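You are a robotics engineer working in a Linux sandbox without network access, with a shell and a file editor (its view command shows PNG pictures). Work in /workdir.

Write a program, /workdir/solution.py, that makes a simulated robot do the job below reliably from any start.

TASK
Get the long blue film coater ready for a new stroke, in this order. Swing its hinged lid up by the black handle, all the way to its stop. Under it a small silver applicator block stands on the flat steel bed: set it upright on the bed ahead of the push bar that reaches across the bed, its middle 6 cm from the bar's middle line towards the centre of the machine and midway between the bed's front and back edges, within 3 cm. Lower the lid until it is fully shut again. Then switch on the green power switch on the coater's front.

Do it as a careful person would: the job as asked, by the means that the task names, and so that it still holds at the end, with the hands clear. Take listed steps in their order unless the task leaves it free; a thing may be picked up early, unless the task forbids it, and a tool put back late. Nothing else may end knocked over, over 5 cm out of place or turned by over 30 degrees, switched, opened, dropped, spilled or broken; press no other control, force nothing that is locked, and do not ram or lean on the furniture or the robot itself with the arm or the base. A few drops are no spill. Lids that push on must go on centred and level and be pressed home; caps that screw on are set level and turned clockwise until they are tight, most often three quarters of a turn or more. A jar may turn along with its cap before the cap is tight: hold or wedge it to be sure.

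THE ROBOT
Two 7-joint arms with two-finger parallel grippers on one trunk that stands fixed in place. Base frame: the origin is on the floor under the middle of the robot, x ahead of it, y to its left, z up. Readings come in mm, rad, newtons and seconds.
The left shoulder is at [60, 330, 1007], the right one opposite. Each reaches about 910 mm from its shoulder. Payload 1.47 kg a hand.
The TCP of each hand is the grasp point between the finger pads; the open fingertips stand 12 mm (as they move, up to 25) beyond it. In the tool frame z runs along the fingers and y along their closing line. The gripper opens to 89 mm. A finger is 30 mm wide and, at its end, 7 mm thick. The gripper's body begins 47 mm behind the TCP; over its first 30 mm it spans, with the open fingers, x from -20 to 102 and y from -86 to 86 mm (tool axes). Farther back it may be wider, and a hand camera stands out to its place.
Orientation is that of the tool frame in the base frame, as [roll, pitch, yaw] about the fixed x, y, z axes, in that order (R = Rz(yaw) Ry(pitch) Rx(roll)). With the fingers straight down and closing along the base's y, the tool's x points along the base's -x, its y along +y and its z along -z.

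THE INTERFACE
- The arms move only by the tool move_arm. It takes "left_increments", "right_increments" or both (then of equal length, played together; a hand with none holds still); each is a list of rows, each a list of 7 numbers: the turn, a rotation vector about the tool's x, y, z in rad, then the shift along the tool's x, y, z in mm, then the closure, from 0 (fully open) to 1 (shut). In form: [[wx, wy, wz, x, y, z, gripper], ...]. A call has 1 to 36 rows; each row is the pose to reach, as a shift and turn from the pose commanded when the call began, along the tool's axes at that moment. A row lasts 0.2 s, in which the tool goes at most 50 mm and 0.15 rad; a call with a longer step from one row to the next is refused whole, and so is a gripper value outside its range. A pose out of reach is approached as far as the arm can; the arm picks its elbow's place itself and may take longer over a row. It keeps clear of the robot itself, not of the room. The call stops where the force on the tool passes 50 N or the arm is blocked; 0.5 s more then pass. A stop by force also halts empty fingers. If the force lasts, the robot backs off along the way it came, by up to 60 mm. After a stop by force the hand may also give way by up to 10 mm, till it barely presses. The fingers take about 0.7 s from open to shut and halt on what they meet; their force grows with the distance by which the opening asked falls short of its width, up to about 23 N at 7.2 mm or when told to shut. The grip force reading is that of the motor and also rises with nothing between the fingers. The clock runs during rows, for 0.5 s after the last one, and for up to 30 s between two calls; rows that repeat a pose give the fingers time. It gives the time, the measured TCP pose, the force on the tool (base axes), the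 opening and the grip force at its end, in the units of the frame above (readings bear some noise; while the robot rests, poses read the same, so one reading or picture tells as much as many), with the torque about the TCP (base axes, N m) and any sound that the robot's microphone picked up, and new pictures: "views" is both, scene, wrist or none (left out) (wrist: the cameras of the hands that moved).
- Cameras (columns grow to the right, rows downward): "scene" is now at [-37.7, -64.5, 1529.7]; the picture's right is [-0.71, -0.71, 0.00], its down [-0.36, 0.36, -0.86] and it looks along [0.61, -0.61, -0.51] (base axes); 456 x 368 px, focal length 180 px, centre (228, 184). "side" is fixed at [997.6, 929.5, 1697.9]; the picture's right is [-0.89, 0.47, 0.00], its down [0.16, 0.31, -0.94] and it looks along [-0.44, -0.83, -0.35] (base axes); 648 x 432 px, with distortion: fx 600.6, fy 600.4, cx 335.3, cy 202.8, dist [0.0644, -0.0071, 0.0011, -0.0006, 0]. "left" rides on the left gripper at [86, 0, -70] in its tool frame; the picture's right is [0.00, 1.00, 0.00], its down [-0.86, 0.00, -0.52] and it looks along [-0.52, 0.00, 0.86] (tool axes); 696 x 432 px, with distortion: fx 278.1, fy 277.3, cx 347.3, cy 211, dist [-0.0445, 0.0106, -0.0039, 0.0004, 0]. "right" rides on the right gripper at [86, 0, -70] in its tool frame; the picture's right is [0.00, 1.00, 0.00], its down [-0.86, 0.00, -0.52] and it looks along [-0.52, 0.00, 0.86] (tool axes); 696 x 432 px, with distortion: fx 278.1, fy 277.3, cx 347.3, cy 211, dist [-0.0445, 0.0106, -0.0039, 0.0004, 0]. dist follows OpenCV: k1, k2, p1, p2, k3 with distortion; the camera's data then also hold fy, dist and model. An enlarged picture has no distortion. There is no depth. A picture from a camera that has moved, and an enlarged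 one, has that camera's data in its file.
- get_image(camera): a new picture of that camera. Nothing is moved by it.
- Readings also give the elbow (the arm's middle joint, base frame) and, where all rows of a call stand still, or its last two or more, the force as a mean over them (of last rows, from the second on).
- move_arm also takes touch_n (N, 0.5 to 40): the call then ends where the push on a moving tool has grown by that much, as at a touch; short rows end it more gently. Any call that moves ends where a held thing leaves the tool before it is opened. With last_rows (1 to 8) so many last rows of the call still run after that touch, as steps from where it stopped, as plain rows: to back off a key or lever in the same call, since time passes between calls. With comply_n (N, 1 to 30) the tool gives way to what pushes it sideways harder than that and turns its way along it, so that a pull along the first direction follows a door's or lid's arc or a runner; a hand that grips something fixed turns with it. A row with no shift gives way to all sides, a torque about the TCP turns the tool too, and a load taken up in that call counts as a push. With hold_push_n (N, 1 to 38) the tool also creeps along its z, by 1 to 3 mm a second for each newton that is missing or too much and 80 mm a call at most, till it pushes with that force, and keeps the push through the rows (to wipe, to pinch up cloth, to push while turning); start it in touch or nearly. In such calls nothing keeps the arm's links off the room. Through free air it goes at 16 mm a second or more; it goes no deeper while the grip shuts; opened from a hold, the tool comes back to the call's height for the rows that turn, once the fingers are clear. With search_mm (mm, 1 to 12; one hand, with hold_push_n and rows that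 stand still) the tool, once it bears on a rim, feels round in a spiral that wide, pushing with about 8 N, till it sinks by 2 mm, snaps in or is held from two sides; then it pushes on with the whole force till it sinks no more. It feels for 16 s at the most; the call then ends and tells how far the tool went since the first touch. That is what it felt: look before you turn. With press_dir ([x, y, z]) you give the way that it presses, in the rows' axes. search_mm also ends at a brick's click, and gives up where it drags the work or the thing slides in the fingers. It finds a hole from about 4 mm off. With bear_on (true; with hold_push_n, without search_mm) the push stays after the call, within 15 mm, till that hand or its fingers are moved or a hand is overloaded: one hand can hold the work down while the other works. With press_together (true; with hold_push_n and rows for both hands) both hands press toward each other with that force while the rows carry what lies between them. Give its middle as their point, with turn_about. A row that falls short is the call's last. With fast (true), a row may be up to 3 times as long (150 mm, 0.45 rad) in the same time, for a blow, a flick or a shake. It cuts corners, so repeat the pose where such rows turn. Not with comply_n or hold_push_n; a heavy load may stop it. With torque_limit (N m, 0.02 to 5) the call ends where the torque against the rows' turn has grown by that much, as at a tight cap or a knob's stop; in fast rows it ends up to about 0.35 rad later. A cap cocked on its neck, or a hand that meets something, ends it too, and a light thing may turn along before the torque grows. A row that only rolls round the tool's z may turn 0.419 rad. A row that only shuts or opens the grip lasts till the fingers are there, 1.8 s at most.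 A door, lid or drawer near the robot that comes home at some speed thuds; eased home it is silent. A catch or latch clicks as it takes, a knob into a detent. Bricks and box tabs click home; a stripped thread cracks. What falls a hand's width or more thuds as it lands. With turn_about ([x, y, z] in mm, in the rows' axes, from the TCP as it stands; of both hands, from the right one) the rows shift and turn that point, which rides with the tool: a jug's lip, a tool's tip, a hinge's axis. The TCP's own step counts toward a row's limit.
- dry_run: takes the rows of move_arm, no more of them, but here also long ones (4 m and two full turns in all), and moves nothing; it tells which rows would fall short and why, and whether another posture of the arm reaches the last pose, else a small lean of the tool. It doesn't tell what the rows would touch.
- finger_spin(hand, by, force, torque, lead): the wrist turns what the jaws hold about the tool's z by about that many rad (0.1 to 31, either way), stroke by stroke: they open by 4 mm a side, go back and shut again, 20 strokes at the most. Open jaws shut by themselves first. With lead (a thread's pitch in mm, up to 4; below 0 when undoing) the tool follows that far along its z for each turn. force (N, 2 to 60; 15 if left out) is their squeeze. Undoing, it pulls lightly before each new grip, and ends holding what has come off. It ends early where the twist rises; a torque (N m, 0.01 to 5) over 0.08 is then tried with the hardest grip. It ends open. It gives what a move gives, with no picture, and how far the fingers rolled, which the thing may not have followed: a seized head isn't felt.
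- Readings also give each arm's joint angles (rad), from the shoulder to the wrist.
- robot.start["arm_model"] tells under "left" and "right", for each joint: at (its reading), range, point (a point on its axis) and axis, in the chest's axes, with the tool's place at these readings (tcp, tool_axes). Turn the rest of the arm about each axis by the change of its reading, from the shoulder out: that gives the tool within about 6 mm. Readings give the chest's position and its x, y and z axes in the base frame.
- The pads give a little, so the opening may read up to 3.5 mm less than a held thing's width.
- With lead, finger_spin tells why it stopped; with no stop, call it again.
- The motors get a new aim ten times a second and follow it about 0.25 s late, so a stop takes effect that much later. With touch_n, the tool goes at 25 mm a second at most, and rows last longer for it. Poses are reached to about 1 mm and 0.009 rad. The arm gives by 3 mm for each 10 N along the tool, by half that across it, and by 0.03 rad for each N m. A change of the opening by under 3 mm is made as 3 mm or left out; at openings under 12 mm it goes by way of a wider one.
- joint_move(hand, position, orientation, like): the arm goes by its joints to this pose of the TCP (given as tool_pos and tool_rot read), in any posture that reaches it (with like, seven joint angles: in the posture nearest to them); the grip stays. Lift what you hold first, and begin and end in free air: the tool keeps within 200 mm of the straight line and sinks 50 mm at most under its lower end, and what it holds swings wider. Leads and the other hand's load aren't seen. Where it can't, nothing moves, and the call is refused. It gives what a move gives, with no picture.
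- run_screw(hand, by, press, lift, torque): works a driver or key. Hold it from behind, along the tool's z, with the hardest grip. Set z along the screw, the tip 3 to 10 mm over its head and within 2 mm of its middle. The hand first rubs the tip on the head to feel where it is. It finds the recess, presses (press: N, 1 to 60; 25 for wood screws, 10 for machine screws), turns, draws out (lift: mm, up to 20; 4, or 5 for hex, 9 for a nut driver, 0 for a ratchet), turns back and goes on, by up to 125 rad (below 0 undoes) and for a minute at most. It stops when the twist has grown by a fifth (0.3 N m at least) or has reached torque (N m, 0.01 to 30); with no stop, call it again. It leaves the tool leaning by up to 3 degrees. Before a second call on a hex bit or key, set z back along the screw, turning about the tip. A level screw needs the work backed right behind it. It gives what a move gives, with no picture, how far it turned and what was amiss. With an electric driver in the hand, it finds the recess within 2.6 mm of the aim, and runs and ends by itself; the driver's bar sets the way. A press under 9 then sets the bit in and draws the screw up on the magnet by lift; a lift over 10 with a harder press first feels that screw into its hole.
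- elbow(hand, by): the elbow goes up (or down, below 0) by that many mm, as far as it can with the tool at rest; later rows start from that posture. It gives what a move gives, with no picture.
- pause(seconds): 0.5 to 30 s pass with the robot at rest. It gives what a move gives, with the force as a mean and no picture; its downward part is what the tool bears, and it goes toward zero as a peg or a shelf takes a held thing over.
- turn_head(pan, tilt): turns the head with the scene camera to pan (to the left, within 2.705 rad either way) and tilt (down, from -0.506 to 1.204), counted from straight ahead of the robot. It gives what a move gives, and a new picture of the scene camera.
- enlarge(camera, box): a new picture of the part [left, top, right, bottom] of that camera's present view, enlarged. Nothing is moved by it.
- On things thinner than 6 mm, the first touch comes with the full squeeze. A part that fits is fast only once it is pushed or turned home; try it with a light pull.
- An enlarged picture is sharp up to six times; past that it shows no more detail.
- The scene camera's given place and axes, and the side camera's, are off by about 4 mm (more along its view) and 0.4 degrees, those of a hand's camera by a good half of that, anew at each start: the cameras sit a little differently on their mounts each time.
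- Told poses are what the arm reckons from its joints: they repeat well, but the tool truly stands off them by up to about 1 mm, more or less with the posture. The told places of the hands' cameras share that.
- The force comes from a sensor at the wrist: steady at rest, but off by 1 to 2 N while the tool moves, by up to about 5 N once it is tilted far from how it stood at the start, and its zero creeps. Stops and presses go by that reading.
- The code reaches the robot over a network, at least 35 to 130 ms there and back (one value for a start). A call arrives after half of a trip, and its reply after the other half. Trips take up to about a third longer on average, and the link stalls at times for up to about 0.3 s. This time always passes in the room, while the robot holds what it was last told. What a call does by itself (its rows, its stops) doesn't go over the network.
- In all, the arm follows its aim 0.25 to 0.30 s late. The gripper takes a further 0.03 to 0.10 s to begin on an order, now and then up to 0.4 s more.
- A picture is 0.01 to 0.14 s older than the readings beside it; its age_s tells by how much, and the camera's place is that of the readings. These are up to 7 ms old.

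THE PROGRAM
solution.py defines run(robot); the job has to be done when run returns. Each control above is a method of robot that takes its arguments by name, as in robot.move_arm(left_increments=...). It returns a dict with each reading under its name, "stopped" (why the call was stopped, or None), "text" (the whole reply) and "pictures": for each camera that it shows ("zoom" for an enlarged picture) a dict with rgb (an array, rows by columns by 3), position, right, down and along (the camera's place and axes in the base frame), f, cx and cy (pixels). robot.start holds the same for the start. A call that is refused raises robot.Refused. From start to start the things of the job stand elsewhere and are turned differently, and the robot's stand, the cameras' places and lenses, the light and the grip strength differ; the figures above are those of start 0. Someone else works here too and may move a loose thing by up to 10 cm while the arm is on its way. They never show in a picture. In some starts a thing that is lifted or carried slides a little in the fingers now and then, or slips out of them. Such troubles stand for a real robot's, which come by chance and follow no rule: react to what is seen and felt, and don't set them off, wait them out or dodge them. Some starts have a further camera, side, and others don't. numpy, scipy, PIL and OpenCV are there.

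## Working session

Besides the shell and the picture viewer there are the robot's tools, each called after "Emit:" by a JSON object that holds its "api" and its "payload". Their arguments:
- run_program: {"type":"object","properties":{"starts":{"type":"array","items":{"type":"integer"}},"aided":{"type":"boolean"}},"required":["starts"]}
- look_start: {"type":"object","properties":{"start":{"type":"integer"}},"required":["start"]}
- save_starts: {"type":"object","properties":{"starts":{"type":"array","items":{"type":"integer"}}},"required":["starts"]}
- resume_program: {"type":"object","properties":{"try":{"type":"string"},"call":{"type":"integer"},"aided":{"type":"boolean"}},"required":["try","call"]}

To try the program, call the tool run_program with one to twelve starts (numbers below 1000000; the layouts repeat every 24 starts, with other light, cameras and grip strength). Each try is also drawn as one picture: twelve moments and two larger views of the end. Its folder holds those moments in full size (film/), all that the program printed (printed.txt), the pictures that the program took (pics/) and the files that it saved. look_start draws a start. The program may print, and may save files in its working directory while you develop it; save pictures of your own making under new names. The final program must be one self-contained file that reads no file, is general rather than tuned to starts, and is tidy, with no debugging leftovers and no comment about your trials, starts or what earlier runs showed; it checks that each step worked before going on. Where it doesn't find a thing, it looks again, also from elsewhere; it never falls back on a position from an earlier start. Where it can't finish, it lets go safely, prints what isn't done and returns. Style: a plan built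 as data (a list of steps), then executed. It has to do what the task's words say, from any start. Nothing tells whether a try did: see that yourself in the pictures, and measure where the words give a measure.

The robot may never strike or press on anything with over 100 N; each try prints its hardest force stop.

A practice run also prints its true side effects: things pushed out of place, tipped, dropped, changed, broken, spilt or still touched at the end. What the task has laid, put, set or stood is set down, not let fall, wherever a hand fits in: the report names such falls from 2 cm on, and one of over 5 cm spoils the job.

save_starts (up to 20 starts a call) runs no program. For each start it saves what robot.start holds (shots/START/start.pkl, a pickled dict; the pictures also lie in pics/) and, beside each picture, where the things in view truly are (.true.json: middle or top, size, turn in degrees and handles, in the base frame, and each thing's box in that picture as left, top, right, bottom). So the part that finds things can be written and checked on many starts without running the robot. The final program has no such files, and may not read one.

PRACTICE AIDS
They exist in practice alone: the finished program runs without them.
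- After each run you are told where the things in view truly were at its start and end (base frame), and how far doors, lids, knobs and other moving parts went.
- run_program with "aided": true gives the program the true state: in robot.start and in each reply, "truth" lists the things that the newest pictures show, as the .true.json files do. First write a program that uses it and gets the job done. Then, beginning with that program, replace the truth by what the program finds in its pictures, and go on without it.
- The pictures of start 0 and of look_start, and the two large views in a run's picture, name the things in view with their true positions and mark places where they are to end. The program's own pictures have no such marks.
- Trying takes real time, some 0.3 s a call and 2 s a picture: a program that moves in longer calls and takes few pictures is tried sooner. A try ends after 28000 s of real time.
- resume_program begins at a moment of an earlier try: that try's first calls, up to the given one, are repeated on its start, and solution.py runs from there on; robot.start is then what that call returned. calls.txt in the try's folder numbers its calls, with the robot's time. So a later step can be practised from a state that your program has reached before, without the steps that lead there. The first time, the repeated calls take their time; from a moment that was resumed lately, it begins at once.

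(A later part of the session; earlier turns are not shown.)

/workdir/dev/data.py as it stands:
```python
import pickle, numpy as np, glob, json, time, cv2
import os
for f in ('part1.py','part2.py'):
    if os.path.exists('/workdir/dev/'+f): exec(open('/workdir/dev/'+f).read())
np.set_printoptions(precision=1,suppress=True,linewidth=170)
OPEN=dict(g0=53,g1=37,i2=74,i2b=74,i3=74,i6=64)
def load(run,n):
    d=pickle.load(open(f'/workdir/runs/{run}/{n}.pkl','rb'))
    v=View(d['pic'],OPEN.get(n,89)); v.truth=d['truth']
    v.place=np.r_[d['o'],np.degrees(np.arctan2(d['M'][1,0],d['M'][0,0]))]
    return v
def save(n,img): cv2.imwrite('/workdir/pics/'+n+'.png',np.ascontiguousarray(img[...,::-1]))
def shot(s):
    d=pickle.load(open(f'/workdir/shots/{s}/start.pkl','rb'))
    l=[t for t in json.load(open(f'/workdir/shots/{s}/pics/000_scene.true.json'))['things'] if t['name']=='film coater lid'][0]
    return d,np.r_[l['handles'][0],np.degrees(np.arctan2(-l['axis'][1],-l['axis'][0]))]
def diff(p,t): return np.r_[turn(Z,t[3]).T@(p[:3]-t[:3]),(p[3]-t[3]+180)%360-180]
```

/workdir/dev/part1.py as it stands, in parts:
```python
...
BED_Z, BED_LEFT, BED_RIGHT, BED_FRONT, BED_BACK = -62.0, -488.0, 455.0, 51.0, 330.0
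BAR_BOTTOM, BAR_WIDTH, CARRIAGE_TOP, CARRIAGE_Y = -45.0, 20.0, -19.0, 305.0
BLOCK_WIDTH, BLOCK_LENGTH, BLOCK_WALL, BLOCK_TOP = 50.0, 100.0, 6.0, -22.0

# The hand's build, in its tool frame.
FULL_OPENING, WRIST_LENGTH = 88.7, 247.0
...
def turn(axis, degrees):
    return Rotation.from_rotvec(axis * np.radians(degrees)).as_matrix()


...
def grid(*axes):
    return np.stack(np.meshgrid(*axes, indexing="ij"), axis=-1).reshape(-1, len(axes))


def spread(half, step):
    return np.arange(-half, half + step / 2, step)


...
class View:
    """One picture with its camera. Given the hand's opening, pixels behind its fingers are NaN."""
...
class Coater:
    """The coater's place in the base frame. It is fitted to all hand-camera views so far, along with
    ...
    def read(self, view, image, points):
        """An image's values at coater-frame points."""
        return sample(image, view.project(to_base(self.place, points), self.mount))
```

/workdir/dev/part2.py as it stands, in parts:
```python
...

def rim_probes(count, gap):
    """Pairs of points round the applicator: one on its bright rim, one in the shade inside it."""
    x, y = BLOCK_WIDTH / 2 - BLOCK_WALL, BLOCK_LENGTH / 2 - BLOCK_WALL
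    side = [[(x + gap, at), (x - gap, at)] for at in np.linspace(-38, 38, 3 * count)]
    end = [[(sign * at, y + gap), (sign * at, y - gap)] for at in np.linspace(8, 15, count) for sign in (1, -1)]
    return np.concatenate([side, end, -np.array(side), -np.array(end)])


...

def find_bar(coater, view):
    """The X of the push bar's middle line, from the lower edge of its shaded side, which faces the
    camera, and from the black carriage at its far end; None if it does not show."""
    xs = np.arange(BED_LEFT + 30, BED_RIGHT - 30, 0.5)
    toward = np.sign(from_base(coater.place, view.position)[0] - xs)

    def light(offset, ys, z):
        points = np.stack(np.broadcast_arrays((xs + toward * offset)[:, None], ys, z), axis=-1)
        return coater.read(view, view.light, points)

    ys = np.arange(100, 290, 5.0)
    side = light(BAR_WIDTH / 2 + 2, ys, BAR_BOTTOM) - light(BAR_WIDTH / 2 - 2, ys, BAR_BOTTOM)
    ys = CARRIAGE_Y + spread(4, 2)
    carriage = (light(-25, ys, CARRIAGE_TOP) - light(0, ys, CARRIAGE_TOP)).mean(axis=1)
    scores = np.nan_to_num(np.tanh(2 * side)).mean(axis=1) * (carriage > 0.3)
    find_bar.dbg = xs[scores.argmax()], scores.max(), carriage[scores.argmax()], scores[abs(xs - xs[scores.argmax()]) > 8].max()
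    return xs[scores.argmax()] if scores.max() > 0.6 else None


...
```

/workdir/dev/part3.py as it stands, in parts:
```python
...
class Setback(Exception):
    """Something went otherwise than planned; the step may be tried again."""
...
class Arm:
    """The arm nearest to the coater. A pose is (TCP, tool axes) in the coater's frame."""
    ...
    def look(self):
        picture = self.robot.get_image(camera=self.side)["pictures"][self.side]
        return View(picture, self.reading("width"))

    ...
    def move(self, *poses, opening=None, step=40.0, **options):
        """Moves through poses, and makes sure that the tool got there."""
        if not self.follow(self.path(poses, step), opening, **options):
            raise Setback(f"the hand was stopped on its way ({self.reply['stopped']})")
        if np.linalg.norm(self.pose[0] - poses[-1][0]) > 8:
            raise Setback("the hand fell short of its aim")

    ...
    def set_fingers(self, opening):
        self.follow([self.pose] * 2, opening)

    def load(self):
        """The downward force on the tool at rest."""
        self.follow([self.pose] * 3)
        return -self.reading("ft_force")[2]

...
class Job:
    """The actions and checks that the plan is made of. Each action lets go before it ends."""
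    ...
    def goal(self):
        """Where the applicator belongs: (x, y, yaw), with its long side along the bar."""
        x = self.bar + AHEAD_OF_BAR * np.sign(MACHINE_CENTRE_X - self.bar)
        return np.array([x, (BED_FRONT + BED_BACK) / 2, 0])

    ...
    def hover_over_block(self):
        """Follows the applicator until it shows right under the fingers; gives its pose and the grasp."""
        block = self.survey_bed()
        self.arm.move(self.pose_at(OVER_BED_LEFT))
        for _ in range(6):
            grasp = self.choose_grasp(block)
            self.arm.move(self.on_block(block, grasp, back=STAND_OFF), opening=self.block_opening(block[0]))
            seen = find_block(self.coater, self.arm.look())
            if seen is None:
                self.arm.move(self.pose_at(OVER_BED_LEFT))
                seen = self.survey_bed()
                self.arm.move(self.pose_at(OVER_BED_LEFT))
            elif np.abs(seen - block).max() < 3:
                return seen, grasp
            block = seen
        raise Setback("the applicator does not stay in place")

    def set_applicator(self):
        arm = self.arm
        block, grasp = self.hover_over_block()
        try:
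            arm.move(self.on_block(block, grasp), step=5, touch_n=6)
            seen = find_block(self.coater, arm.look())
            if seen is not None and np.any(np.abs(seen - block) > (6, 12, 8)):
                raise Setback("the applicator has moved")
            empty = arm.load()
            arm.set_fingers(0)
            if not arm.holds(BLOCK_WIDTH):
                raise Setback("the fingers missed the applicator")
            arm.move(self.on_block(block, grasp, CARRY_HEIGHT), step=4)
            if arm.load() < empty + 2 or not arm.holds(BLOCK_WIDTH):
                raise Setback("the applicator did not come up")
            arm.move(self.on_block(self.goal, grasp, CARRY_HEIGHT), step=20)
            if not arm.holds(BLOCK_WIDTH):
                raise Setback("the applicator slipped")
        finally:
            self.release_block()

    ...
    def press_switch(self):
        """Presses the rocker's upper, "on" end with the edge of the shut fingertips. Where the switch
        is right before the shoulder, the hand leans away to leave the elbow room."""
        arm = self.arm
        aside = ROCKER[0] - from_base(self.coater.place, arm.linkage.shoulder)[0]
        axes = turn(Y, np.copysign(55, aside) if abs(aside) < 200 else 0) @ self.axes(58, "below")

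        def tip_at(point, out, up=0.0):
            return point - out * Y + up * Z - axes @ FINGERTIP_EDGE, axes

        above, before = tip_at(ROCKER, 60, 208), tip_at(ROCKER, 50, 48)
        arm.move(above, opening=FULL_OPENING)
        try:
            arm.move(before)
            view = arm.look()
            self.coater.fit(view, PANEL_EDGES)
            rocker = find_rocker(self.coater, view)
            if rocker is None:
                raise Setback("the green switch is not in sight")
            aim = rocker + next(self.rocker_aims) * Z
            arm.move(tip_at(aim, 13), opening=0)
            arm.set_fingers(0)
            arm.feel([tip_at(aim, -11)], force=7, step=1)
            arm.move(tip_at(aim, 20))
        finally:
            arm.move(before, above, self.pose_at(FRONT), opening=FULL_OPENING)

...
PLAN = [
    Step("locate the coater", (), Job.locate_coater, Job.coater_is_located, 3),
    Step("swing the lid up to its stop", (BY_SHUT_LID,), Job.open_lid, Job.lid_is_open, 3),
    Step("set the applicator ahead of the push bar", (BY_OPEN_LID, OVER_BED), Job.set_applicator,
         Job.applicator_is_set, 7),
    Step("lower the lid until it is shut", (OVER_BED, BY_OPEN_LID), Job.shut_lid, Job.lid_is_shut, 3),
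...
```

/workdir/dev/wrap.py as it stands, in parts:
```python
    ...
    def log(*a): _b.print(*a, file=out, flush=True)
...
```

```bash
cd /workdir && python - <<'EOF'
s=open('/workdir/dev/part2.py').read()
i=s.index('def rim_probes'); j=s.index('def find_bar')
s=s[:i]+'''def rim_probes(count):
    """Pairs of points round the applicator: one on its bright rim, one in the shade inside it."""
    x, y, gaps = BLOCK_WIDTH / 2 - BLOCK_WALL, BLOCK_LENGTH / 2 - BLOCK_WALL, (2.7, -2.7)
    side = [[(x + gap, at, BLOCK_TOP) for gap in gaps] for at in np.linspace(-38, 38, 3 * count)]
    end = [[(sign * at, y + gap, BLOCK_TOP) for gap in gaps] for at in np.linspace(7, 15, count) for sign in (1, -1)]
    half = np.concatenate([side, end])
    return np.concatenate([half, half * (-1, -1, 1)])


def knob_probes():
    """Pairs of points round the applicator's two knobs: one on the bright top, one beside it."""
    return np.array([[(radius * np.cos(angle), y + radius * np.sin(angle), KNOB_TOP) for radius in (3.3, 6.7)]
                     for y in (KNOB_Y, -KNOB_Y) for angle in np.radians(np.arange(0, 360, 30))])


def search_block(coater, view):
    """The few (x, y, yaw) on the bed that look most like the applicator's rim, to some mm."""
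    cell, margin = 2.0, 28
    xs, ys = np.arange(BED_LEFT - 30, BED_RIGHT + 30, cell), np.arange(BED_FRONT - 40, BED_BACK + 40, cell)
    light = coater.read(view, view.light, grid(xs, ys, [BLOCK_TOP])).reshape(len(xs), len(ys))

    def shifted(point):
        i, j = np.rint(point[:2] / cell).astype(int) + margin
        return light[i:i + len(xs) - 2 * margin, j:j + len(ys) - 2 * margin]

    candidates = []
    for yaw in np.arange(-90, 90, 5.0):
        probes = rim_probes(2) @ turn(Z, yaw).T
        votes = sum(np.nan_to_num(np.clip(shifted(rim) - shifted(shade), -0.4, 0.4)) for rim, shade in probes)
        for _ in range(3):
            i, j = np.unravel_index(votes.argmax(), votes.shape)
            candidates.append((votes[i, j], xs[i + margin], ys[j + margin], yaw))
            votes[max(i - 6, 0):i + 7, max(j - 6, 0):j + 7] = -np.inf
    return np.array(sorted(candidates)[-10:])[:, 1:]


def find_block(coater, view):
    """The applicator's (x, y, yaw) where it stands upright on the bed; None if it does not show."""
    poses = (search_block(coater, view)[:, None] + grid(spread(5, 1), spread(8, 1), spread(4.5, 1.5))).reshape(-1, 3)
    probes = np.concatenate([rim_probes(4), knob_probes()]).reshape(-1, 3)
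    turns = Rotation.from_euler("z", poses[:, 2:], degrees=True).as_matrix()
    light = coater.read(view, view.light, probes @ turns.transpose(0, 2, 1) + (poses * (1, 1, 0))[:, None])
    scores = np.nan_to_num(np.tanh(2.5 * (light[:, 0::2] - light[:, 1::2])), nan=0.3).mean(axis=1)
    find_block.dbg = poses[scores.argmax()], scores.max(), scores[np.linalg.norm(poses[:, :2] - poses[scores.argmax(), :2], axis=1) > 25].max(initial=0)
    return poses[scores.argmax()] if scores.max() > 0.52 else None


'''+s[j:]
open('/workdir/dev/part2.py','w').write(s)
s=open('/workdir/dev/part1.py').read()
s=s.replace('50.0, 100.0, 6.0, -22.0\n','50.0, 100.0, 6.0, -22.0\nKNOB_Y, KNOB_TOP = 47.0, -3.0\n')
open('/workdir/dev/part1.py','w').write(s)
s=open('/workdir/dev/part3.py').read()
s=s.replace('''            seen = find_block(self.coater, arm.look())
            if seen is not None and np.any(np.abs(seen - block) > (6, 12, 8)):
                raise Setback("the applicator has moved")
''','')
s=s.replace('elif np.abs(seen - block).max() < 3:','elif np.abs(seen - block).max() < 3.5:')
open('/workdir/dev/part3.py','w').write(s)
EOF
cat > dev/tb6.py <<'EOF'
exec(open('/workdir/dev/data.py').read())
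R=[]
for n,pl,m,pic,grey,t in pickle.load(open('/tmp/blocks.pkl','rb')):
    c=Coater(pl); c.mount=m; v=View(pic); v.grey=grey; v.light=np.log(grey+12); t0=time.time(); find_block(c,v); p,a,b=find_block.dbg; R.append([*(p-t),a,b,time.time()-t0])
R=np.array(R); np.set_printoptions(precision=2); print(R.min(0),R.max(0),R.mean(0),sep='\n')
EOF
python dev/tb6.py; cat dev/part1.py dev/part2.py dev/part3.py dev/wrap.py > solution.py; for s in 1 3 4 5 6 7 9 20; do grep -E " fit " runs/012_start$s/log.txt | tail -1 | sed -E 's/ +/ /g'; grep find_lid runs/012_start$s/log.txt | awk '{printf "%s(%s/%s) ",$3,$5,$7}'; echo; grep HEARD runs/012_start$s/log.txt | sed -E 's/ +/ /g; s/q \[[^]]*\]//; s/\(.*HEARD//'; done
```

```text
[-4.11 -4.15 -1.62  0.61  0.29  0.25]
[2.24 1.58 1.61 0.89 0.47 0.51]
[-1.63 -2.02  0.11  0.74  0.37  0.29]
 70 fit True 201 [ 0.7 -1.2 0.6 0. ] [ 2.4 2.2 -0.8 0.2 -0.1 -0.2]
0.0(0.91/0.33) 0.1(0.96/0.36) 75.2(0.71/0.34) 75.3(0.69/0.34) 0.1(0.95/0.35) 0.1(0.95/0.35) 
66 move_ 25 t 122.5 p [-238.6 -60.7 -178.1] F [ 0.6 -1.7 1.1] w 0.0  stopped in row 23 : click
 76 fit True 199 [-0.5 1.3 0.5 -0. ] [ 1.3 0.2 -2. 0.1 0.3 -0.1]
-0.1(0.92/0.39) 0.1(0.96/0.40) 75.2(0.64/0.29) 75.5(0.65/0.28) 0.1(0.95/0.35) 0.1(0.95/0.35) 
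72 move_ 24 t 126.9 p [-238.8 -63.6 -178.2] F [-0.6 -0.5 0. ] w 0.0  stopped in row 19 : click
 69 fit True 197 [0.7 1.4 0.7 0.1] [-1.8 0. 1.9 -0.3 0.1 0.1]
-0.2(0.97/0.20) 0.0(0.98/0.23) 75.1(0.83/0.33) 75.1(0.82/0.29) 0.0(0.99/0.19) 0.0(0.98/0.19) 
65 move_ 25 t 122.8 p [-250.6 -63.3 -184.6] F [-0.6 -1.2 0.3] w 0.0  stopped in row 19 : click
 70 fit True 201 [ 0.3 -0.7 1.5 0. ] [ 1.6 -1.4 -1.5 -0.1 -0.1 0.2]
-0.3(0.96/0.27) 0.1(0.96/0.27) 75.2(0.76/0.24) 75.1(0.75/0.25) 0.1(0.97/0.30) 0.1(0.97/0.30) 
66 move_ 25 t 119.9 p [-239.8 -62.1 -178.3] F [-0.1 -0.8 -0.3] w 0.0  stopped in row 23 : click
 80 fit True 55 [-0.7 -1.7 1.2 -0.1] [ 1.7 2.5 -3.6 0. 0.1 0.1]
0.0(0.91/0.40) 0.1(0.95/0.34) 75.2(0.80/0.27) 
 70 fit True 200 [-0.7 0.6 0.5 0. ] [ 0.5 1.4 -1.9 -0.1 0.1 0.2]
0.2(0.95/0.30) 0.1(0.97/0.32) 75.5(0.67/0.30) 75.6(0.70/0.29) 0.1(0.95/0.29) 0.1(0.95/0.29) 
66 move_ 24 t 114.7 p [-237.9 -62.9 -178.9] F [ 0.1 -0.7 0.1] w 0.0  stopped in row 20 : click
 73 fit True 202 [-0.6 0.2 -1.4 -0.1] [-0.1 0.4 -8.6 -0.3 -0.1 0.1]
0.0(0.99/0.21) 0.0(0.99/0.21) 75.3(0.83/0.29) 75.3(0.84/0.29) 0.1(0.99/0.21) 0.0(0.99/0.21) 
69 move_ 24 t 113.9 p [-226.1 -63.2 -183.5] F [ 0.1 -1.4 -0.6] w 0.0  stopped in row 19 : click
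 69 fit True 201 [-1. -0.6 -0.4 0.1] [ 1.5 -0.4 -3. 0.1 0.1 0.2]
-0.2(0.93/0.36) 0.1(0.92/0.35) 75.0(0.68/0.28) 75.0(0.69/0.28) 0.1(0.92/0.39) 0.1(0.92/0.39) 
65 move_ 25 t 120.0 p [-238. -61.1 -178.6] F [-0.6 -1. -0.4] w 0.0  stopped in row 23 : click
```

```bash
cd /workdir && sed -i 's/arm.feel(\[tip_at(aim, -11)\], force=7, step=1)/arm.feel([tip_at(aim, -15)], force=7, step=1)/' dev/part3.py && cat dev/part1.py dev/part2.py dev/part3.py dev/wrap.py > solution.py && grep -n "tip_at(aim" solution.py
```

```text
837:            arm.move(tip_at(aim, 13), opening=0)
839:            arm.feel([tip_at(aim, -15)], force=7, step=1)
840:            arm.move(tip_at(aim, 20))
```

Emit:
{"api": "run_program", "payload": {"starts": [6,8,11,12,13,14,15,16,23], "aided": true}}

```text
start 6: the program ran to its end; ended at 128 s after 69 calls; force stops 0; side effects: none; picture: runs/013_start6/film.png
truly, at the start (base frame, mm): film coater lid middle [575.0, -582.0, 1128.0], turned to -0.0 degrees (shut 0.0, open 75.0); film coater power switch middle [566.0, -255.0, 892.0], turned to -12.0 degrees (shut -12.0, open 12.0); film coater coat button middle [407.0, -405.0, 885.0], slid to -0.0 (shut 0.0, open 2.0); film coater home button middle [377.0, -435.0, 885.0], slid to -0.0 (shut 0.0, open 2.0); film coater vacuum button middle [438.0, -374.0, 885.0], slid to -0.0 (shut 0.0, open 2.0); film coater speed dial middle [306.0, -504.0, 906.0], turned to 0.0 degrees (shut 0.0, open 120.0); film coater heat button middle [507.0, -308.0, 874.0], slid to -0.0 (shut 0.0, open 2.0)
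truly, at the end (base frame, mm): film coater lid middle [575.0, -582.0, 1128.0], turned to -0.0 degrees (shut 0.0, open 75.0); film coater power switch middle [566.0, -255.0, 892.0], turned to 12.0 degrees (shut -12.0, open 12.0); film coater coat button middle [407.0, -405.0, 885.0], slid to -0.0 (shut 0.0, open 2.0); film coater home button middle [377.0, -435.0, 885.0], slid to -0.0 (shut 0.0, open 2.0); film coater vacuum button middle [438.0, -374.0, 885.0], slid to -0.0 (shut 0.0, open 2.0); film coater speed dial middle [306.0, -504.0, 906.0], turned to 0.0 degrees (shut 0.0, open 120.0); film coater heat button middle [507.0, -308.0, 874.0], slid to -0.0 (shut 0.0, open 2.0)
truly, parts that move: film coater lid turns from 0 (shut) to 75 (open) degrees: -0 at the start, -0 to 75 on the way, -0 at the end; film coater power switch turns from -12 (shut) to 12 (open) degrees: -12 at the start, -12 to 12 on the way, 12 at the end; film coater coat button slides from 0 (shut) to 2 (open) mm: -0 at the start, -0 to -0 on the way, -0 at the end; film coater home button slides from 0 (shut) to 2 (open) mm: -0 at the start, -0 to -0 on the way, -0 at the end; film coater vacuum button slides from 0 (shut) to 2 (open) mm: -0 at the start, -0 to -0 on the way, -0 at the end; film coater speed dial turns from 0 (shut) to 120 (open) degrees: 0 at the start, 0 to 0 on the way, 0 at the end; film coater heat button slides from 0 (shut) to 2 (open) mm: -0 at the start, -0 to -0 on the way, -0 at the end; film coater push bar slides from 0 (shut) to 200 (open) mm: 0 at the start, 0 to 0 on the way, 0 at the end
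Done: locate the coater.
Done: swing the lid up to its stop.
The applicator stands 2 mm from its place.
Done: set the applicator ahead of the push bar.
Done: lower the lid until it is shut.
Done: switch on the power.

start 8: the program ran to its end; ended at 131 s after 69 calls; force stops 0; side effects: none; picture: runs/013_start8/film.png
truly, at the start (base frame, mm): film coater lid middle [575.0, -582.0, 1128.0], turned to -0.0 degrees (shut 0.0, open 75.0); film coater power switch middle [566.0, -255.0, 892.0], turned to -12.0 degrees (shut -12.0, open 12.0); film coater coat button middle [407.0, -405.0, 885.0], slid to -0.0 (shut 0.0, open 2.0); film coater home button middle [377.0, -435.0, 885.0], slid to -0.0 (shut 0.0, open 2.0); film coater vacuum button middle [438.0, -374.0, 885.0], slid to -0.0 (shut 0.0, open 2.0); film coater speed dial middle [306.0, -504.0, 906.0], turned to 0.0 degrees (shut 0.0, open 120.0); film coater heat button middle [507.0, -308.0, 874.0], slid to -0.0 (shut 0.0, open 2.0)
truly, at the end (base frame, mm): film coater lid middle [575.0, -582.0, 1128.0], turned to -0.0 degrees (shut 0.0, open 75.0); film coater power switch middle [566.0, -255.0, 892.0], turned to 12.0 degrees (shut -12.0, open 12.0); film coater coat button middle [407.0, -405.0, 885.0], slid to -0.0 (shut 0.0, open 2.0); film coater home button middle [377.0, -435.0, 885.0], slid to -0.0 (shut 0.0, open 2.0); film coater vacuum button middle [438.0, -374.0, 885.0], slid to -0.0 (shut 0.0, open 2.0); film coater speed dial middle [306.0, -504.0, 906.0], turned to 0.0 degrees (shut 0.0, open 120.0); film coater heat button middle [507.0, -308.0, 874.0], slid to -0.0 (shut 0.0, open 2.0)
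truly, parts that move: film coater lid turns from 0 (shut) to 75 (open) degrees: -0 at the start, -0 to 75 on the way, -0 at the end; film coater power switch turns from -12 (shut) to 12 (open) degrees: -12 at the start, -12 to 12 on the way, 12 at the end; film coater coat button slides from 0 (shut) to 2 (open) mm: -0 at the start, -0 to -0 on the way, -0 at the end; film coater home button slides from 0 (shut) to 2 (open) mm: -0 at the start, -0 to -0 on the way, -0 at the end; film coater vacuum button slides from 0 (shut) to 2 (open) mm: -0 at the start, -0 to -0 on the way, -0 at the end; film coater speed dial turns from 0 (shut) to 120 (open) degrees: 0 at the start, 0 to 0 on the way, 0 at the end; film coater heat button slides from 0 (shut) to 2 (open) mm: -0 at the start, -0 to -0 on the way, -0 at the end; film coater push bar slides from 0 (shut) to 200 (open) mm: 0 at the start, 0 to 0 on the way, 0 at the end
Done: locate the coater.
Done: swing the lid up to its stop.
The applicator stands 1 mm from its place.
Done: set the applicator ahead of the push bar.
Done: lower the lid until it is shut.
Done: switch on the power.

start 11: the program ran to its end; ended at 131 s after 69 calls; force stops 0; side effects: none; picture: runs/013_start11/film.png
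truly, at the start (base frame, mm): film coater lid middle [575.0, -582.0, 1128.0], turned to -0.0 degrees (shut 0.0, open 75.0); film coater power switch middle [566.0, -255.0, 892.0], turned to -12.0 degrees (shut -12.0, open 12.0); film coater coat button middle [407.0, -405.0, 885.0], slid to -0.0 (shut 0.0, open 2.0); film coater home button middle [377.0, -435.0, 885.0], slid to -0.0 (shut 0.0, open 2.0); film coater vacuum button middle [438.0, -374.0, 885.0], slid to -0.0 (shut 0.0, open 2.0); film coater speed dial middle [306.0, -504.0, 906.0], turned to 0.0 degrees (shut 0.0, open 120.0); film coater heat button middle [507.0, -308.0, 874.0], slid to -0.0 (shut 0.0, open 2.0)
truly, at the end (base frame, mm): film coater lid middle [575.0, -582.0, 1128.0], turned to -0.0 degrees (shut 0.0, open 75.0); film coater power switch middle [566.0, -255.0, 892.0], turned to 12.0 degrees (shut -12.0, open 12.0); film coater coat button middle [407.0, -405.0, 885.0], slid to -0.0 (shut 0.0, open 2.0); film coater home button middle [377.0, -435.0, 885.0], slid to -0.0 (shut 0.0, open 2.0); film coater vacuum button middle [438.0, -374.0, 885.0], slid to -0.0 (shut 0.0, open 2.0); film coater speed dial middle [306.0, -504.0, 906.0], turned to 0.0 degrees (shut 0.0, open 120.0); film coater heat button middle [507.0, -308.0, 874.0], slid to -0.0 (shut 0.0, open 2.0)
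truly, parts that move: film coater lid turns from 0 (shut) to 75 (open) degrees: -0 at the start, -0 to 75 on the way, -0 at the end; film coater power switch turns from -12 (shut) to 12 (open) degrees: -12 at the start, -12 to 12 on the way, 12 at the end; film coater coat button slides from 0 (shut) to 2 (open) mm: -0 at the start, -0 to -0 on the way, -0 at the end; film coater home button slides from 0 (shut) to 2 (open) mm: -0 at the start, -0 to -0 on the way, -0 at the end; film coater vacuum button slides from 0 (shut) to 2 (open) mm: -0 at the start, -0 to -0 on the way, -0 at the end; film coater speed dial turns from 0 (shut) to 120 (open) degrees: 0 at the start, 0 to 0 on the way, 0 at the end; film coater heat button slides from 0 (shut) to 2 (open) mm: -0 at the start, -0 to -0 on the way, -0 at the end; film coater push bar slides from 0 (shut) to 200 (open) mm: 0 at the start, 0 to 0 on the way, 0 at the end
Done: locate the coater.
Done: swing the lid up to its stop.
The applicator stands 1 mm from its place.
Done: set the applicator ahead of the push bar.
Done: lower the lid until it is shut.
Done: switch on the power.

start 12: the program ran to its end; ended at 129 s after 73 calls; force stops 0; side effects: none; picture: runs/013_start12/film.png
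truly, at the start (base frame, mm): film coater lid middle [575.0, -582.0, 1128.0], turned to -0.0 degrees (shut 0.0, open 75.0); film coater power switch middle [566.0, -255.0, 892.0], turned to -12.0 degrees (shut -12.0, open 12.0); film coater coat button middle [407.0, -405.0, 885.0], slid to -0.0 (shut 0.0, open 2.0); film coater home button middle [377.0, -435.0, 885.0], slid to -0.0 (shut 0.0, open 2.0); film coater vacuum button middle [438.0, -374.0, 885.0], slid to -0.0 (shut 0.0, open 2.0); film coater speed dial middle [306.0, -504.0, 906.0], turned to 0.0 degrees (shut 0.0, open 120.0); film coater heat button middle [507.0, -308.0, 874.0], slid to -0.0 (shut 0.0, open 2.0)
truly, at the end (base frame, mm): film coater lid middle [575.0, -582.0, 1128.0], turned to -0.0 degrees (shut 0.0, open 75.0); film coater power switch middle [566.0, -255.0, 892.0], turned to 12.0 degrees (shut -12.0, open 12.0); film coater coat button middle [407.0, -405.0, 885.0], slid to -0.0 (shut 0.0, open 2.0); film coater home button middle [377.0, -435.0, 885.0], slid to -0.0 (shut 0.0, open 2.0); film coater speed dial middle [306.0, -504.0, 906.0], turned to 0.0 degrees (shut 0.0, open 120.0); film coater vacuum button middle [438.0, -374.0, 885.0], slid to -0.0 (shut 0.0, open 2.0); film coater heat button middle [507.0, -308.0, 874.0], slid to -0.0 (shut 0.0, open 2.0)
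truly, parts that move: film coater lid turns from 0 (shut) to 75 (open) degrees: -0 at the start, -0 to 75 on the way, -0 at the end; film coater power switch turns from -12 (shut) to 12 (open) degrees: -12 at the start, -12 to 12 on the way, 12 at the end; film coater coat button slides from 0 (shut) to 2 (open) mm: -0 at the start, -0 to -0 on the way, -0 at the end; film coater home button slides from 0 (shut) to 2 (open) mm: -0 at the start, -0 to -0 on the way, -0 at the end; film coater vacuum button slides from 0 (shut) to 2 (open) mm: -0 at the start, -0 to -0 on the way, -0 at the end; film coater speed dial turns from 0 (shut) to 120 (open) degrees: 0 at the start, 0 to 0 on the way, 0 at the end; film coater heat button slides from 0 (shut) to 2 (open) mm: -0 at the start, -0 to -0 on the way, -0 at the end; film coater push bar slides from 0 (shut) to 200 (open) mm: 0 at the start, 0 to 0 on the way, 0 at the end
Done: locate the coater.
Done: swing the lid up to its stop.
The applicator stands 3 mm from its place.
Done: set the applicator ahead of the push bar.
Done: lower the lid until it is shut.
Done: switch on the power.

start 13: the program ran to its end; ended at 150 s after 83 calls; force stops 0; side effects: none; picture: runs/013_start13/film.png
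truly, at the start (base frame, mm): film coater lid middle [575.0, -582.0, 1128.0], turned to -0.0 degrees (shut 0.0, open 75.0); film coater power switch middle [566.0, -255.0, 892.0], turned to -12.0 degrees (shut -12.0, open 12.0); film coater coat button middle [407.0, -405.0, 885.0], slid to -0.0 (shut 0.0, open 2.0); film coater home button middle [377.0, -435.0, 885.0], slid to -0.0 (shut 0.0, open 2.0); film coater vacuum button middle [438.0, -374.0, 885.0], slid to -0.0 (shut 0.0, open 2.0); film coater speed dial middle [306.0, -504.0, 906.0], turned to 0.0 degrees (shut 0.0, open 120.0); film coater heat button middle [507.0, -308.0, 874.0], slid to -0.0 (shut 0.0, open 2.0)
truly, at the end (base frame, mm): film coater lid middle [575.0, -582.0, 1128.0], turned to -0.0 degrees (shut 0.0, open 75.0); film coater power switch middle [566.0, -255.0, 892.0], turned to 12.0 degrees (shut -12.0, open 12.0); film coater coat button middle [407.0, -405.0, 885.0], slid to -0.0 (shut 0.0, open 2.0); film coater home button middle [377.0, -435.0, 885.0], slid to -0.0 (shut 0.0, open 2.0); film coater speed dial middle [306.0, -504.0, 906.0], turned to 0.0 degrees (shut 0.0, open 120.0); film coater vacuum button middle [438.0, -374.0, 885.0], slid to -0.0 (shut 0.0, open 2.0); film coater heat button middle [507.0, -308.0, 874.0], slid to -0.0 (shut 0.0, open 2.0)
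truly, parts that move: film coater lid turns from 0 (shut) to 75 (open) degrees: -0 at the start, -0 to 75 on the way, -0 at the end; film coater power switch turns from -12 (shut) to 12 (open) degrees: -12 at the start, -12 to 12 on the way, 12 at the end; film coater coat button slides from 0 (shut) to 2 (open) mm: -0 at the start, -0 to -0 on the way, -0 at the end; film coater home button slides from 0 (shut) to 2 (open) mm: -0 at the start, -0 to -0 on the way, -0 at the end; film coater vacuum button slides from 0 (shut) to 2 (open) mm: -0 at the start, -0 to -0 on the way, -0 at the end; film coater speed dial turns from 0 (shut) to 120 (open) degrees: 0 at the start, 0 to 0 on the way, 0 at the end; film coater heat button slides from 0 (shut) to 2 (open) mm: -0 at the start, -0 to -0 on the way, -0 at the end; film coater push bar slides from 0 (shut) to 200 (open) mm: 0 at the start, 0 to 0 on the way, 0 at the end
Done: locate the coater.
Done: swing the lid up to its stop.
Could not yet set the applicator ahead of the push bar: the applicator did not come up.
The applicator stands 2 mm from its place.
Done: set the applicator ahead of the push bar.
Done: lower the lid until it is shut.
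Done: switch on the power.

start 14: the program ran to its end; ended at 126 s after 69 calls; force stops 0; side effects: none; picture: runs/013_start14/film.png
truly, at the start (base frame, mm): film coater lid middle [575.0, -582.0, 1128.0], turned to -0.0 degrees (shut 0.0, open 75.0); film coater power switch middle [566.0, -255.0, 892.0], turned to -12.0 degrees (shut -12.0, open 12.0); film coater coat button middle [407.0, -405.0, 885.0], slid to -0.0 (shut 0.0, open 2.0); film coater home button middle [377.0, -435.0, 885.0], slid to -0.0 (shut 0.0, open 2.0); film coater vacuum button middle [438.0, -374.0, 885.0], slid to -0.0 (shut 0.0, open 2.0); film coater speed dial middle [306.0, -504.0, 906.0], turned to 0.0 degrees (shut 0.0, open 120.0); film coater heat button middle [507.0, -308.0, 874.0], slid to -0.0 (shut 0.0, open 2.0)
truly, at the end (base frame, mm): film coater lid middle [575.0, -582.0, 1128.0], turned to -0.0 degrees (shut 0.0, open 75.0); film coater power switch middle [566.0, -255.0, 892.0], turned to 12.0 degrees (shut -12.0, open 12.0); film coater coat button middle [407.0, -405.0, 885.0], slid to -0.0 (shut 0.0, open 2.0); film coater home button middle [377.0, -435.0, 885.0], slid to -0.0 (shut 0.0, open 2.0); film coater speed dial middle [306.0, -504.0, 906.0], turned to 0.0 degrees (shut 0.0, open 120.0); film coater vacuum button middle [438.0, -374.0, 885.0], slid to -0.0 (shut 0.0, open 2.0); film coater heat button middle [507.0, -308.0, 874.0], slid to -0.0 (shut 0.0, open 2.0)
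truly, parts that move: film coater lid turns from 0 (shut) to 75 (open) degrees: -0 at the start, -0 to 75 on the way, -0 at the end; film coater power switch turns from -12 (shut) to 12 (open) degrees: -12 at the start, -12 to 12 on the way, 12 at the end; film coater coat button slides from 0 (shut) to 2 (open) mm: -0 at the start, -0 to -0 on the way, -0 at the end; film coater home button slides from 0 (shut) to 2 (open) mm: -0 at the start, -0 to -0 on the way, -0 at the end; film coater vacuum button slides from 0 (shut) to 2 (open) mm: -0 at the start, -0 to -0 on the way, -0 at the end; film coater speed dial turns from 0 (shut) to 120 (open) degrees: 0 at the start, 0 to 0 on the way, 0 at the end; film coater heat button slides from 0 (shut) to 2 (open) mm: -0 at the start, -0 to -0 on the way, -0 at the end; film coater push bar slides from 0 (shut) to 200 (open) mm: 0 at the start, 0 to 0 on the way, 0 at the end
Done: locate the coater.
Done: swing the lid up to its stop.
The applicator stands 2 mm from its place.
Done: set the applicator ahead of the push bar.
Done: lower the lid until it is shut.
Done: switch on the power.

start 15: the program ran to its end; ended at 129 s after 69 calls; force stops 0; side effects: none; picture: runs/013_start15/film.png
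truly, at the start (base frame, mm): film coater lid middle [575.0, -582.0, 1128.0], turned to -0.0 degrees (shut 0.0, open 75.0); film coater power switch middle [566.0, -255.0, 892.0], turned to -12.0 degrees (shut -12.0, open 12.0); film coater coat button middle [407.0, -405.0, 885.0], slid to -0.0 (shut 0.0, open 2.0); film coater home button middle [377.0, -435.0, 885.0], slid to -0.0 (shut 0.0, open 2.0); film coater vacuum button middle [438.0, -374.0, 885.0], slid to -0.0 (shut 0.0, open 2.0); film coater speed dial middle [306.0, -504.0, 906.0], turned to 0.0 degrees (shut 0.0, open 120.0); film coater heat button middle [507.0, -308.0, 874.0], slid to -0.0 (shut 0.0, open 2.0)
truly, at the end (base frame, mm): film coater lid middle [575.0, -582.0, 1128.0], turned to -0.0 degrees (shut 0.0, open 75.0); film coater power switch middle [566.0, -255.0, 892.0], turned to 12.0 degrees (shut -12.0, open 12.0); film coater coat button middle [407.0, -405.0, 885.0], slid to -0.0 (shut 0.0, open 2.0); film coater home button middle [377.0, -435.0, 885.0], slid to -0.0 (shut 0.0, open 2.0); film coater vacuum button middle [438.0, -374.0, 885.0], slid to -0.0 (shut 0.0, open 2.0); film coater speed dial middle [306.0, -504.0, 906.0], turned to 0.0 degrees (shut 0.0, open 120.0); film coater heat button middle [507.0, -308.0, 874.0], slid to -0.0 (shut 0.0, open 2.0)
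truly, parts that move: film coater lid turns from 0 (shut) to 75 (open) degrees: -0 at the start, -0 to 75 on the way, -0 at the end; film coater power switch turns from -12 (shut) to 12 (open) degrees: -12 at the start, -12 to 12 on the way, 12 at the end; film coater coat button slides from 0 (shut) to 2 (open) mm: -0 at the start, -0 to -0 on the way, -0 at the end; film coater home button slides from 0 (shut) to 2 (open) mm: -0 at the start, -0 to -0 on the way, -0 at the end; film coater vacuum button slides from 0 (shut) to 2 (open) mm: -0 at the start, -0 to -0 on the way, -0 at the end; film coater speed dial turns from 0 (shut) to 120 (open) degrees: 0 at the start, 0 to 0 on the way, 0 at the end; film coater heat button slides from 0 (shut) to 2 (open) mm: -0 at the start, -0 to -0 on the way, -0 at the end; film coater push bar slides from 0 (shut) to 200 (open) mm: 0 at the start, 0 to 0 on the way, 0 at the end
Done: locate the coater.
Done: swing the lid up to its stop.
The applicator stands 0 mm from its place.
Done: set the applicator ahead of the push bar.
Done: lower the lid until it is shut.
Done: switch on the power.

start 16: the program ran to its end; ended at 132 s after 69 calls; force stops 0; side effects: none; picture: runs/013_start16/film.png
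truly, at the start (base frame, mm): film coater lid middle [575.0, -582.0, 1128.0], turned to -0.0 degrees (shut 0.0, open 75.0); film coater power switch middle [566.0, -255.0, 892.0], turned to -12.0 degrees (shut -12.0, open 12.0); film coater coat button middle [407.0, -405.0, 885.0], slid to -0.0 (shut 0.0, open 2.0); film coater home button middle [377.0, -435.0, 885.0], slid to -0.0 (shut 0.0, open 2.0); film coater vacuum button middle [438.0, -374.0, 885.0], slid to -0.0 (shut 0.0, open 2.0); film coater speed dial middle [306.0, -504.0, 906.0], turned to 0.0 degrees (shut 0.0, open 120.0); film coater heat button middle [507.0, -308.0, 874.0], slid to -0.0 (shut 0.0, open 2.0)
truly, at the end (base frame, mm): film coater lid middle [575.0, -582.0, 1128.0], turned to -0.0 degrees (shut 0.0, open 75.0); film coater power switch middle [566.0, -255.0, 892.0], turned to 12.0 degrees (shut -12.0, open 12.0); film coater coat button middle [407.0, -405.0, 885.0], slid to -0.0 (shut 0.0, open 2.0); film coater home button middle [377.0, -435.0, 885.0], slid to -0.0 (shut 0.0, open 2.0); film coater vacuum button middle [438.0, -374.0, 885.0], slid to -0.0 (shut 0.0, open 2.0); film coater speed dial middle [306.0, -504.0, 906.0], turned to 0.0 degrees (shut 0.0, open 120.0); film coater heat button middle [507.0, -308.0, 874.0], slid to -0.0 (shut 0.0, open 2.0)
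truly, parts that move: film coater lid turns from 0 (shut) to 75 (open) degrees: -0 at the start, -0 to 75 on the way, -0 at the end; film coater power switch turns from -12 (shut) to 12 (open) degrees: -12 at the start, -12 to 12 on the way, 12 at the end; film coater coat button slides from 0 (shut) to 2 (open) mm: -0 at the start, -0 to -0 on the way, -0 at the end; film coater home button slides from 0 (shut) to 2 (open) mm: -0 at the start, -0 to -0 on the way, -0 at the end; film coater vacuum button slides from 0 (shut) to 2 (open) mm: -0 at the start, -0 to -0 on the way, -0 at the end; film coater speed dial turns from 0 (shut) to 120 (open) degrees: 0 at the start, 0 to 0 on the way, 0 at the end; film coater heat button slides from 0 (shut) to 2 (open) mm: -0 at the start, -0 to -0 on the way, -0 at the end; film coater push bar slides from 0 (shut) to 200 (open) mm: 0 at the start, 0 to 0 on the way, 0 at the end
Done: locate the coater.
Done: swing the lid up to its stop.
The applicator stands 1 mm from its place.
Done: set the applicator ahead of the push bar.
Done: lower the lid until it is shut.
Done: switch on the power.

start 23: the program ran to its end; ended at 126 s after 68 calls; force stops 0; side effects: none; picture: runs/013_start23/film.png
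truly, at the start (base frame, mm): film coater lid middle [610.0, -547.0, 1128.0], turned to -0.0 degrees (shut 0.0, open 75.0); film coater power switch middle [601.0, -219.0, 892.0], turned to -12.0 degrees (shut -12.0, open 12.0); film coater speed dial middle [341.0, -468.0, 906.0], turned to 0.0 degrees (shut 0.0, open 120.0); film coater home button middle [412.0, -400.0, 885.0], slid to -0.0 (shut 0.0, open 2.0); film coater coat button middle [443.0, -369.0, 885.0], slid to -0.0 (shut 0.0, open 2.0); film coater vacuum button middle [473.0, -339.0, 885.0], slid to -0.0 (shut 0.0, open 2.0); film coater heat button middle [543.0, -272.0, 874.0], slid to -0.0 (shut 0.0, open 2.0)
truly, at the end (base frame, mm): film coater lid middle [610.0, -547.0, 1128.0], turned to -0.0 degrees (shut 0.0, open 75.0); film coater power switch middle [601.0, -219.0, 892.0], turned to 12.0 degrees (shut -12.0, open 12.0); film coater coat button middle [443.0, -369.0, 885.0], slid to -0.0 (shut 0.0, open 2.0); film coater home button middle [412.0, -400.0, 885.0], slid to -0.0 (shut 0.0, open 2.0); film coater speed dial middle [341.0, -468.0, 906.0], turned to 0.0 degrees (shut 0.0, open 120.0); film coater vacuum button middle [473.0, -339.0, 885.0], slid to -0.0 (shut 0.0, open 2.0); film coater heat button middle [543.0, -272.0, 874.0], slid to -0.0 (shut 0.0, open 2.0)
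truly, parts that move: film coater lid turns from 0 (shut) to 75 (open) degrees: -0 at the start, -0 to 75 on the way, -0 at the end; film coater power switch turns from -12 (shut) to 12 (open) degrees: -12 at the start, -12 to 12 on the way, 12 at the end; film coater speed dial turns from 0 (shut) to 120 (open) degrees: 0 at the start, 0 to 0 on the way, 0 at the end; film coater home button slides from 0 (shut) to 2 (open) mm: -0 at the start, -0 to -0 on the way, -0 at the end; film coater coat button slides from 0 (shut) to 2 (open) mm: -0 at the start, -0 to -0 on the way, -0 at the end; film coater vacuum button slides from 0 (shut) to 2 (open) mm: -0 at the start, -0 to -0 on the way, -0 at the end; film coater heat button slides from 0 (shut) to 2 (open) mm: -0 at the start, -0 to -0 on the way, -0 at the end; film coater push bar slides from 0 (shut) to 200 (open) mm: 0 at the start, 0 to 0 on the way, 0 at the end
Done: locate the coater.
Done: swing the lid up to its stop.
The applicator stands 2 mm from its place.
Done: set the applicator ahead of the push bar.
Done: lower the lid until it is shut.
Done: switch on the power.
```

```bash
cd /workdir && sed -E 's/ +/ /g; s/q \[[^]]*\]//; s/\((right|left) hand\): the force on the tool changed.*//; s/move_ //' runs/013_start13/log.txt | awk '/Done: swing/{f=1} /Done: set/{f=0} f' | grep -v -E "fit|find_bar"; for s in 6 8 11 12 14 15 16 23; do echo -n "$s: "; grep -E "find_block" runs/013_start$s/log.txt | sed -E 's/ +/ /g; s/^ [0-9]+ find_block (None|\[[^]]*\]) \[[^]]*\]//; s/true //' | tr '\n' '|'; echo; done; grep -h find_lid runs/013_*/log.txt | awk '{print $5}' | sort | head -3 | tr '\n' ' ';  grep -h find_lid runs/013_*/log.txt | awk '{print $7}' | sort | tail -2 | tr '\n' ' '; grep -h -c "fit False" runs/013_*/log.txt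 | tr '\n' ' '; grep -h HEARD runs/013_*/log.txt | sed 's/.*HEARD//' | sort | uniq -c
```

```text
## Done: swing the lid up to its stop.
22 4 t 40.1 p [ -0.4 109.1 300.2] F [-0.2 0.4 0.2] w 37.2  
23 14 t 43.5 p [-99.4 70.3 170.1] F [-0.1 0.2 0.2] w 37.2  
24 joint 0 t 44.6 p [-99.5 69.7 169.9] F [0.1 0.3 0.2] w 37.2  
25 1 t 45.9 p [-99.5 70.5 170. ] F [0. 0.3 0.1] w 88.8  
 26 find_block [-234. 255. 1.5] [-234. 255. 1.5] 0.78 0.40 true [-231.8 255.6 -41.9] 0.0
27 4 t 48.9 p [-199.4 119.7 101.2] F [-0.1 0.2 0. ] w 88.8  
28 4 t 51.0 p [-235. 217.7 31.9] F [0.1 0.2 0. ] w 74.0  
 29 find_block [-234. 255. 0.] [-234. 255. 0.] 0.71 0.46 true [-231.8 255.6 -41.9] 0.0
30 14 t 55.7 p [-234.1 255.1 -28.2] F [0.1 0.1 0.2] w 74.0  
31 3 t 56.9 p [-234.1 255.1 -28. ] F [0.1 0.1 0.3] w 74.0  
32 2 t 58.3 p [-234.3 254.7 -27.7] F [1.1 0. 0.3] w 50.0  
33 4 t 59.9 p [-234.2 254.9 -11.2] F [-1.1 1.4 1. ] w 50.0  
34 3 t 61.0 p [-234.2 254.6 -11.2] F [-0.5 1.5 2.2] w 50.0  
35 15 t 62.4 p [-234.2 254.3 -11.2] F [-0.1 0.6 -1.1] w 50.0  stopped in row 4 
36 2 t 64.2 p [-234.2 254.5 -11.3] F [0. 0. 0.1] w 74.8  
37 5 t 65.9 p [-234. 218.1 48.7] F [-0.1 -0.2 0.3] w 74.8  
38 3 t 67.9 p [-200.5 119.9 99.4] F [0.1 0.1 0.2] w 74.8  
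## Could not yet set the applicator ahead of the push bar: the applicator did not come up.
39 4 t 70.0 p [-100.4 70.2 170.1] F [0. 0. 0.4] w 88.8  
 40 find_block [-236. 256. 1.5] [-236. 256. 1.5] 0.79 0.33 true [-234. 256.3 -41.8] 0.0
41 4 t 72.8 p [-197.7 120.8 100.6] F [0.1 0.1 0.2] w 88.8  
42 4 t 74.4 p [-234.7 218.7 31. ] F [-0. 0.1 -0.2] w 74.8  
 43 find_block [-236. 256. 0.] [-236. 256. 0.] 0.71 0.49 true [-234. 256.3 -41.8] 0.0
44 14 t 79.1 p [-237.4 255.7 -27. ] F [0.1 0. 0.3] w 74.8  
45 3 t 80.2 p [-237.3 255.8 -26.8] F [0.1 0. 0.2] w 74.8  
46 2 t 81.6 p [-236.6 256.1 -26.1] F [-0.3 1.3 0.5] w 50.0  
47 4 t 83.0 p [-236.2 255.7 -14.2] F [ 0. 0. -5.4] w 50.0  
48 3 t 84.2 p [-236.2 256.1 -14.1] F [-0.1 0.1 -5.4] w 50.0  
49 5 t 85.8 p [-302.5 191.2 -12.9] F [ 0.4 0.3 -5.3] w 50.0  
50 14 t 89.1 p [-303.2 190.3 -26.5] F [ 0.5 0.2 -2.1] w 50.0  stopped in row 14 
51 2 t 90.3 p [-303.2 190.3 -25.9] F [-0. 0.1 0.1] w 66.8  
52 5 t 91.8 p [-303.2 153.1 31.9] F [0. 0. 0.] w 66.8  
53 4 t 93.4 p [-199.8 120.1 100.8] F [ 0.1 -0.1 0.5] w 66.8  
54 4 t 95.5 p [-101.4 70.1 169.4] F [ 0.2 -0.1 0.2] w 88.8  
 55 find_block [-305. 191. 0.5] [-305. 191. 0.5] 0.71 0.32 true [-303.2 191.1 -42.8] 0.0
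## The applicator stands 2 mm from its place.
6:  0.74 0.33 [-197. 239.5 -43. ] 0.1| 0.72 0.38 [-197. 239.5 -43. ] 0.1| 0.74 0.30 [-303.6 191.9 -43. ] 0.1|
8:  0.78 0.39 [-233.4 240.7 -42.5] 0.0| 0.68 0.41 [-233.4 240.7 -42.5] 0.0| 0.67 0.35 [-302.6 192.6 -42.5] 1.0|
11:  0.76 0.33 [-116.7 213.3 -42.8] 0.0| 0.68 0.36 [-116.7 213.3 -42.8] 0.0| 0.71 0.34 [-304.1 194. -42.8] 0.0|
12:  0.74 0.33 [-167.6 257.2 -40.1] 0.0| 0.53 0.42 [-177.5 179.4 -41.1] -1.0| 0.69 0.42 [-177.5 179.4 -41.1] -1.0| 0.71 0.38 [-177.5 179.4 -41.1] -1.0| 0.67 0.30 [-303.5 192.1 -41.1] 0.0|
14:  0.79 0.31 [-128.9 204. -41.5] -0.1| 0.68 0.34 [-128.9 204. -41.5] -0.1| 0.68 0.36 [-302.9 194.3 -41.5] -0.1|
15:  0.75 0.44 [-233.1 231.7 -43.1] 0.2| 0.72 0.43 [-233.1 231.7 -43.1] 0.2| 0.78 0.33 [-302.4 190.3 -43.1] 0.2|
16:  0.81 0.34 [-115.9 182.3 -41.2] -0.0| 0.73 0.36 [-115.9 182.3 -41.2] -0.0| 0.71 0.30 [-303.3 193.1 -41.3] -0.0|
23:  0.79 0.35 [-118.7 201.7 -43.1] -0.0| 0.68 0.38 [-118.7 201.7 -43.1] -0.0| 0.73 0.31 [-303.3 192.4 -43.1] 0.0|
0.57 0.68 0.69 0.39 0.40 0 0 0 0 0 0 0 0 0       9 : click
```

```bash
cd /workdir && cat > dev/fault.py <<'EOF'


# ---- dev fault injection
_around = Job.look_around
def _look_around(self):
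    g = _around(self); next(g)
    yield self.robot.turn_head(pan=2.0, tilt=0.3)["pictures"]["scene"]
    yield from g
Job.look_around = _look_around
_follow = Arm.follow; _n = {'arc': 0, 'set': 0, 'sw': 0}
def _f(self, poses, opening=None, **kw):
    if len(poses) > 38 and self.closure == 1 and _n['arc'] in (0, 2):
        _n['arc'] += 1
        k = len(poses) // 2 - 3
        _follow(self, poses[:k]); _follow(self, [poses[k - 1]] * 2, 44)
        off = [(p - 70 * R[:, 2], R) for p, R in poses[k - 1::3]] + [(poses[-1][0] - 70 * poses[-1][1][:, 2], poses[-1][1])]
        self.move(*off); self.move(poses[-1], opening=0); self.set_fingers(0)
        return True
    if len(poses) > 25 and self.closure == 1 and 'touch_n' not in kw: _n['arc'] += 1
    return _follow(self, poses, opening, **kw)
Arm.follow = _f
_goal = Job.goal.fget; _fake = {'g': None}
Job.goal = property(lambda s: _goal(s) if _fake['g'] is None else np.array(_fake['g'], float))
_set = Job.set_applicator
FAKES = [(-285, 250, -12), (-170, 130, -40), (20, 200, 70)]
def _s(self):
    _fake['g'] = FAKES[_n['set']] if _n['set'] < len(FAKES) else None; _n['set'] += 1
    try: _set(self)
    finally: _fake['g'] = None
_press = Job.press_switch
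def _p(self):
    if _n['sw'] == 0: self.rocker_aims = itertools.chain([-7], self.rocker_aims)
    _n['sw'] += 1; _press(self)
PLAN[2] = PLAN[2]._replace(action=_s); PLAN[4] = PLAN[4]._replace(action=_p)
EOF
cat dev/part1.py dev/part2.py dev/part3.py dev/fault.py dev/wrap.py > solution.py
```

```text
(no output)
```

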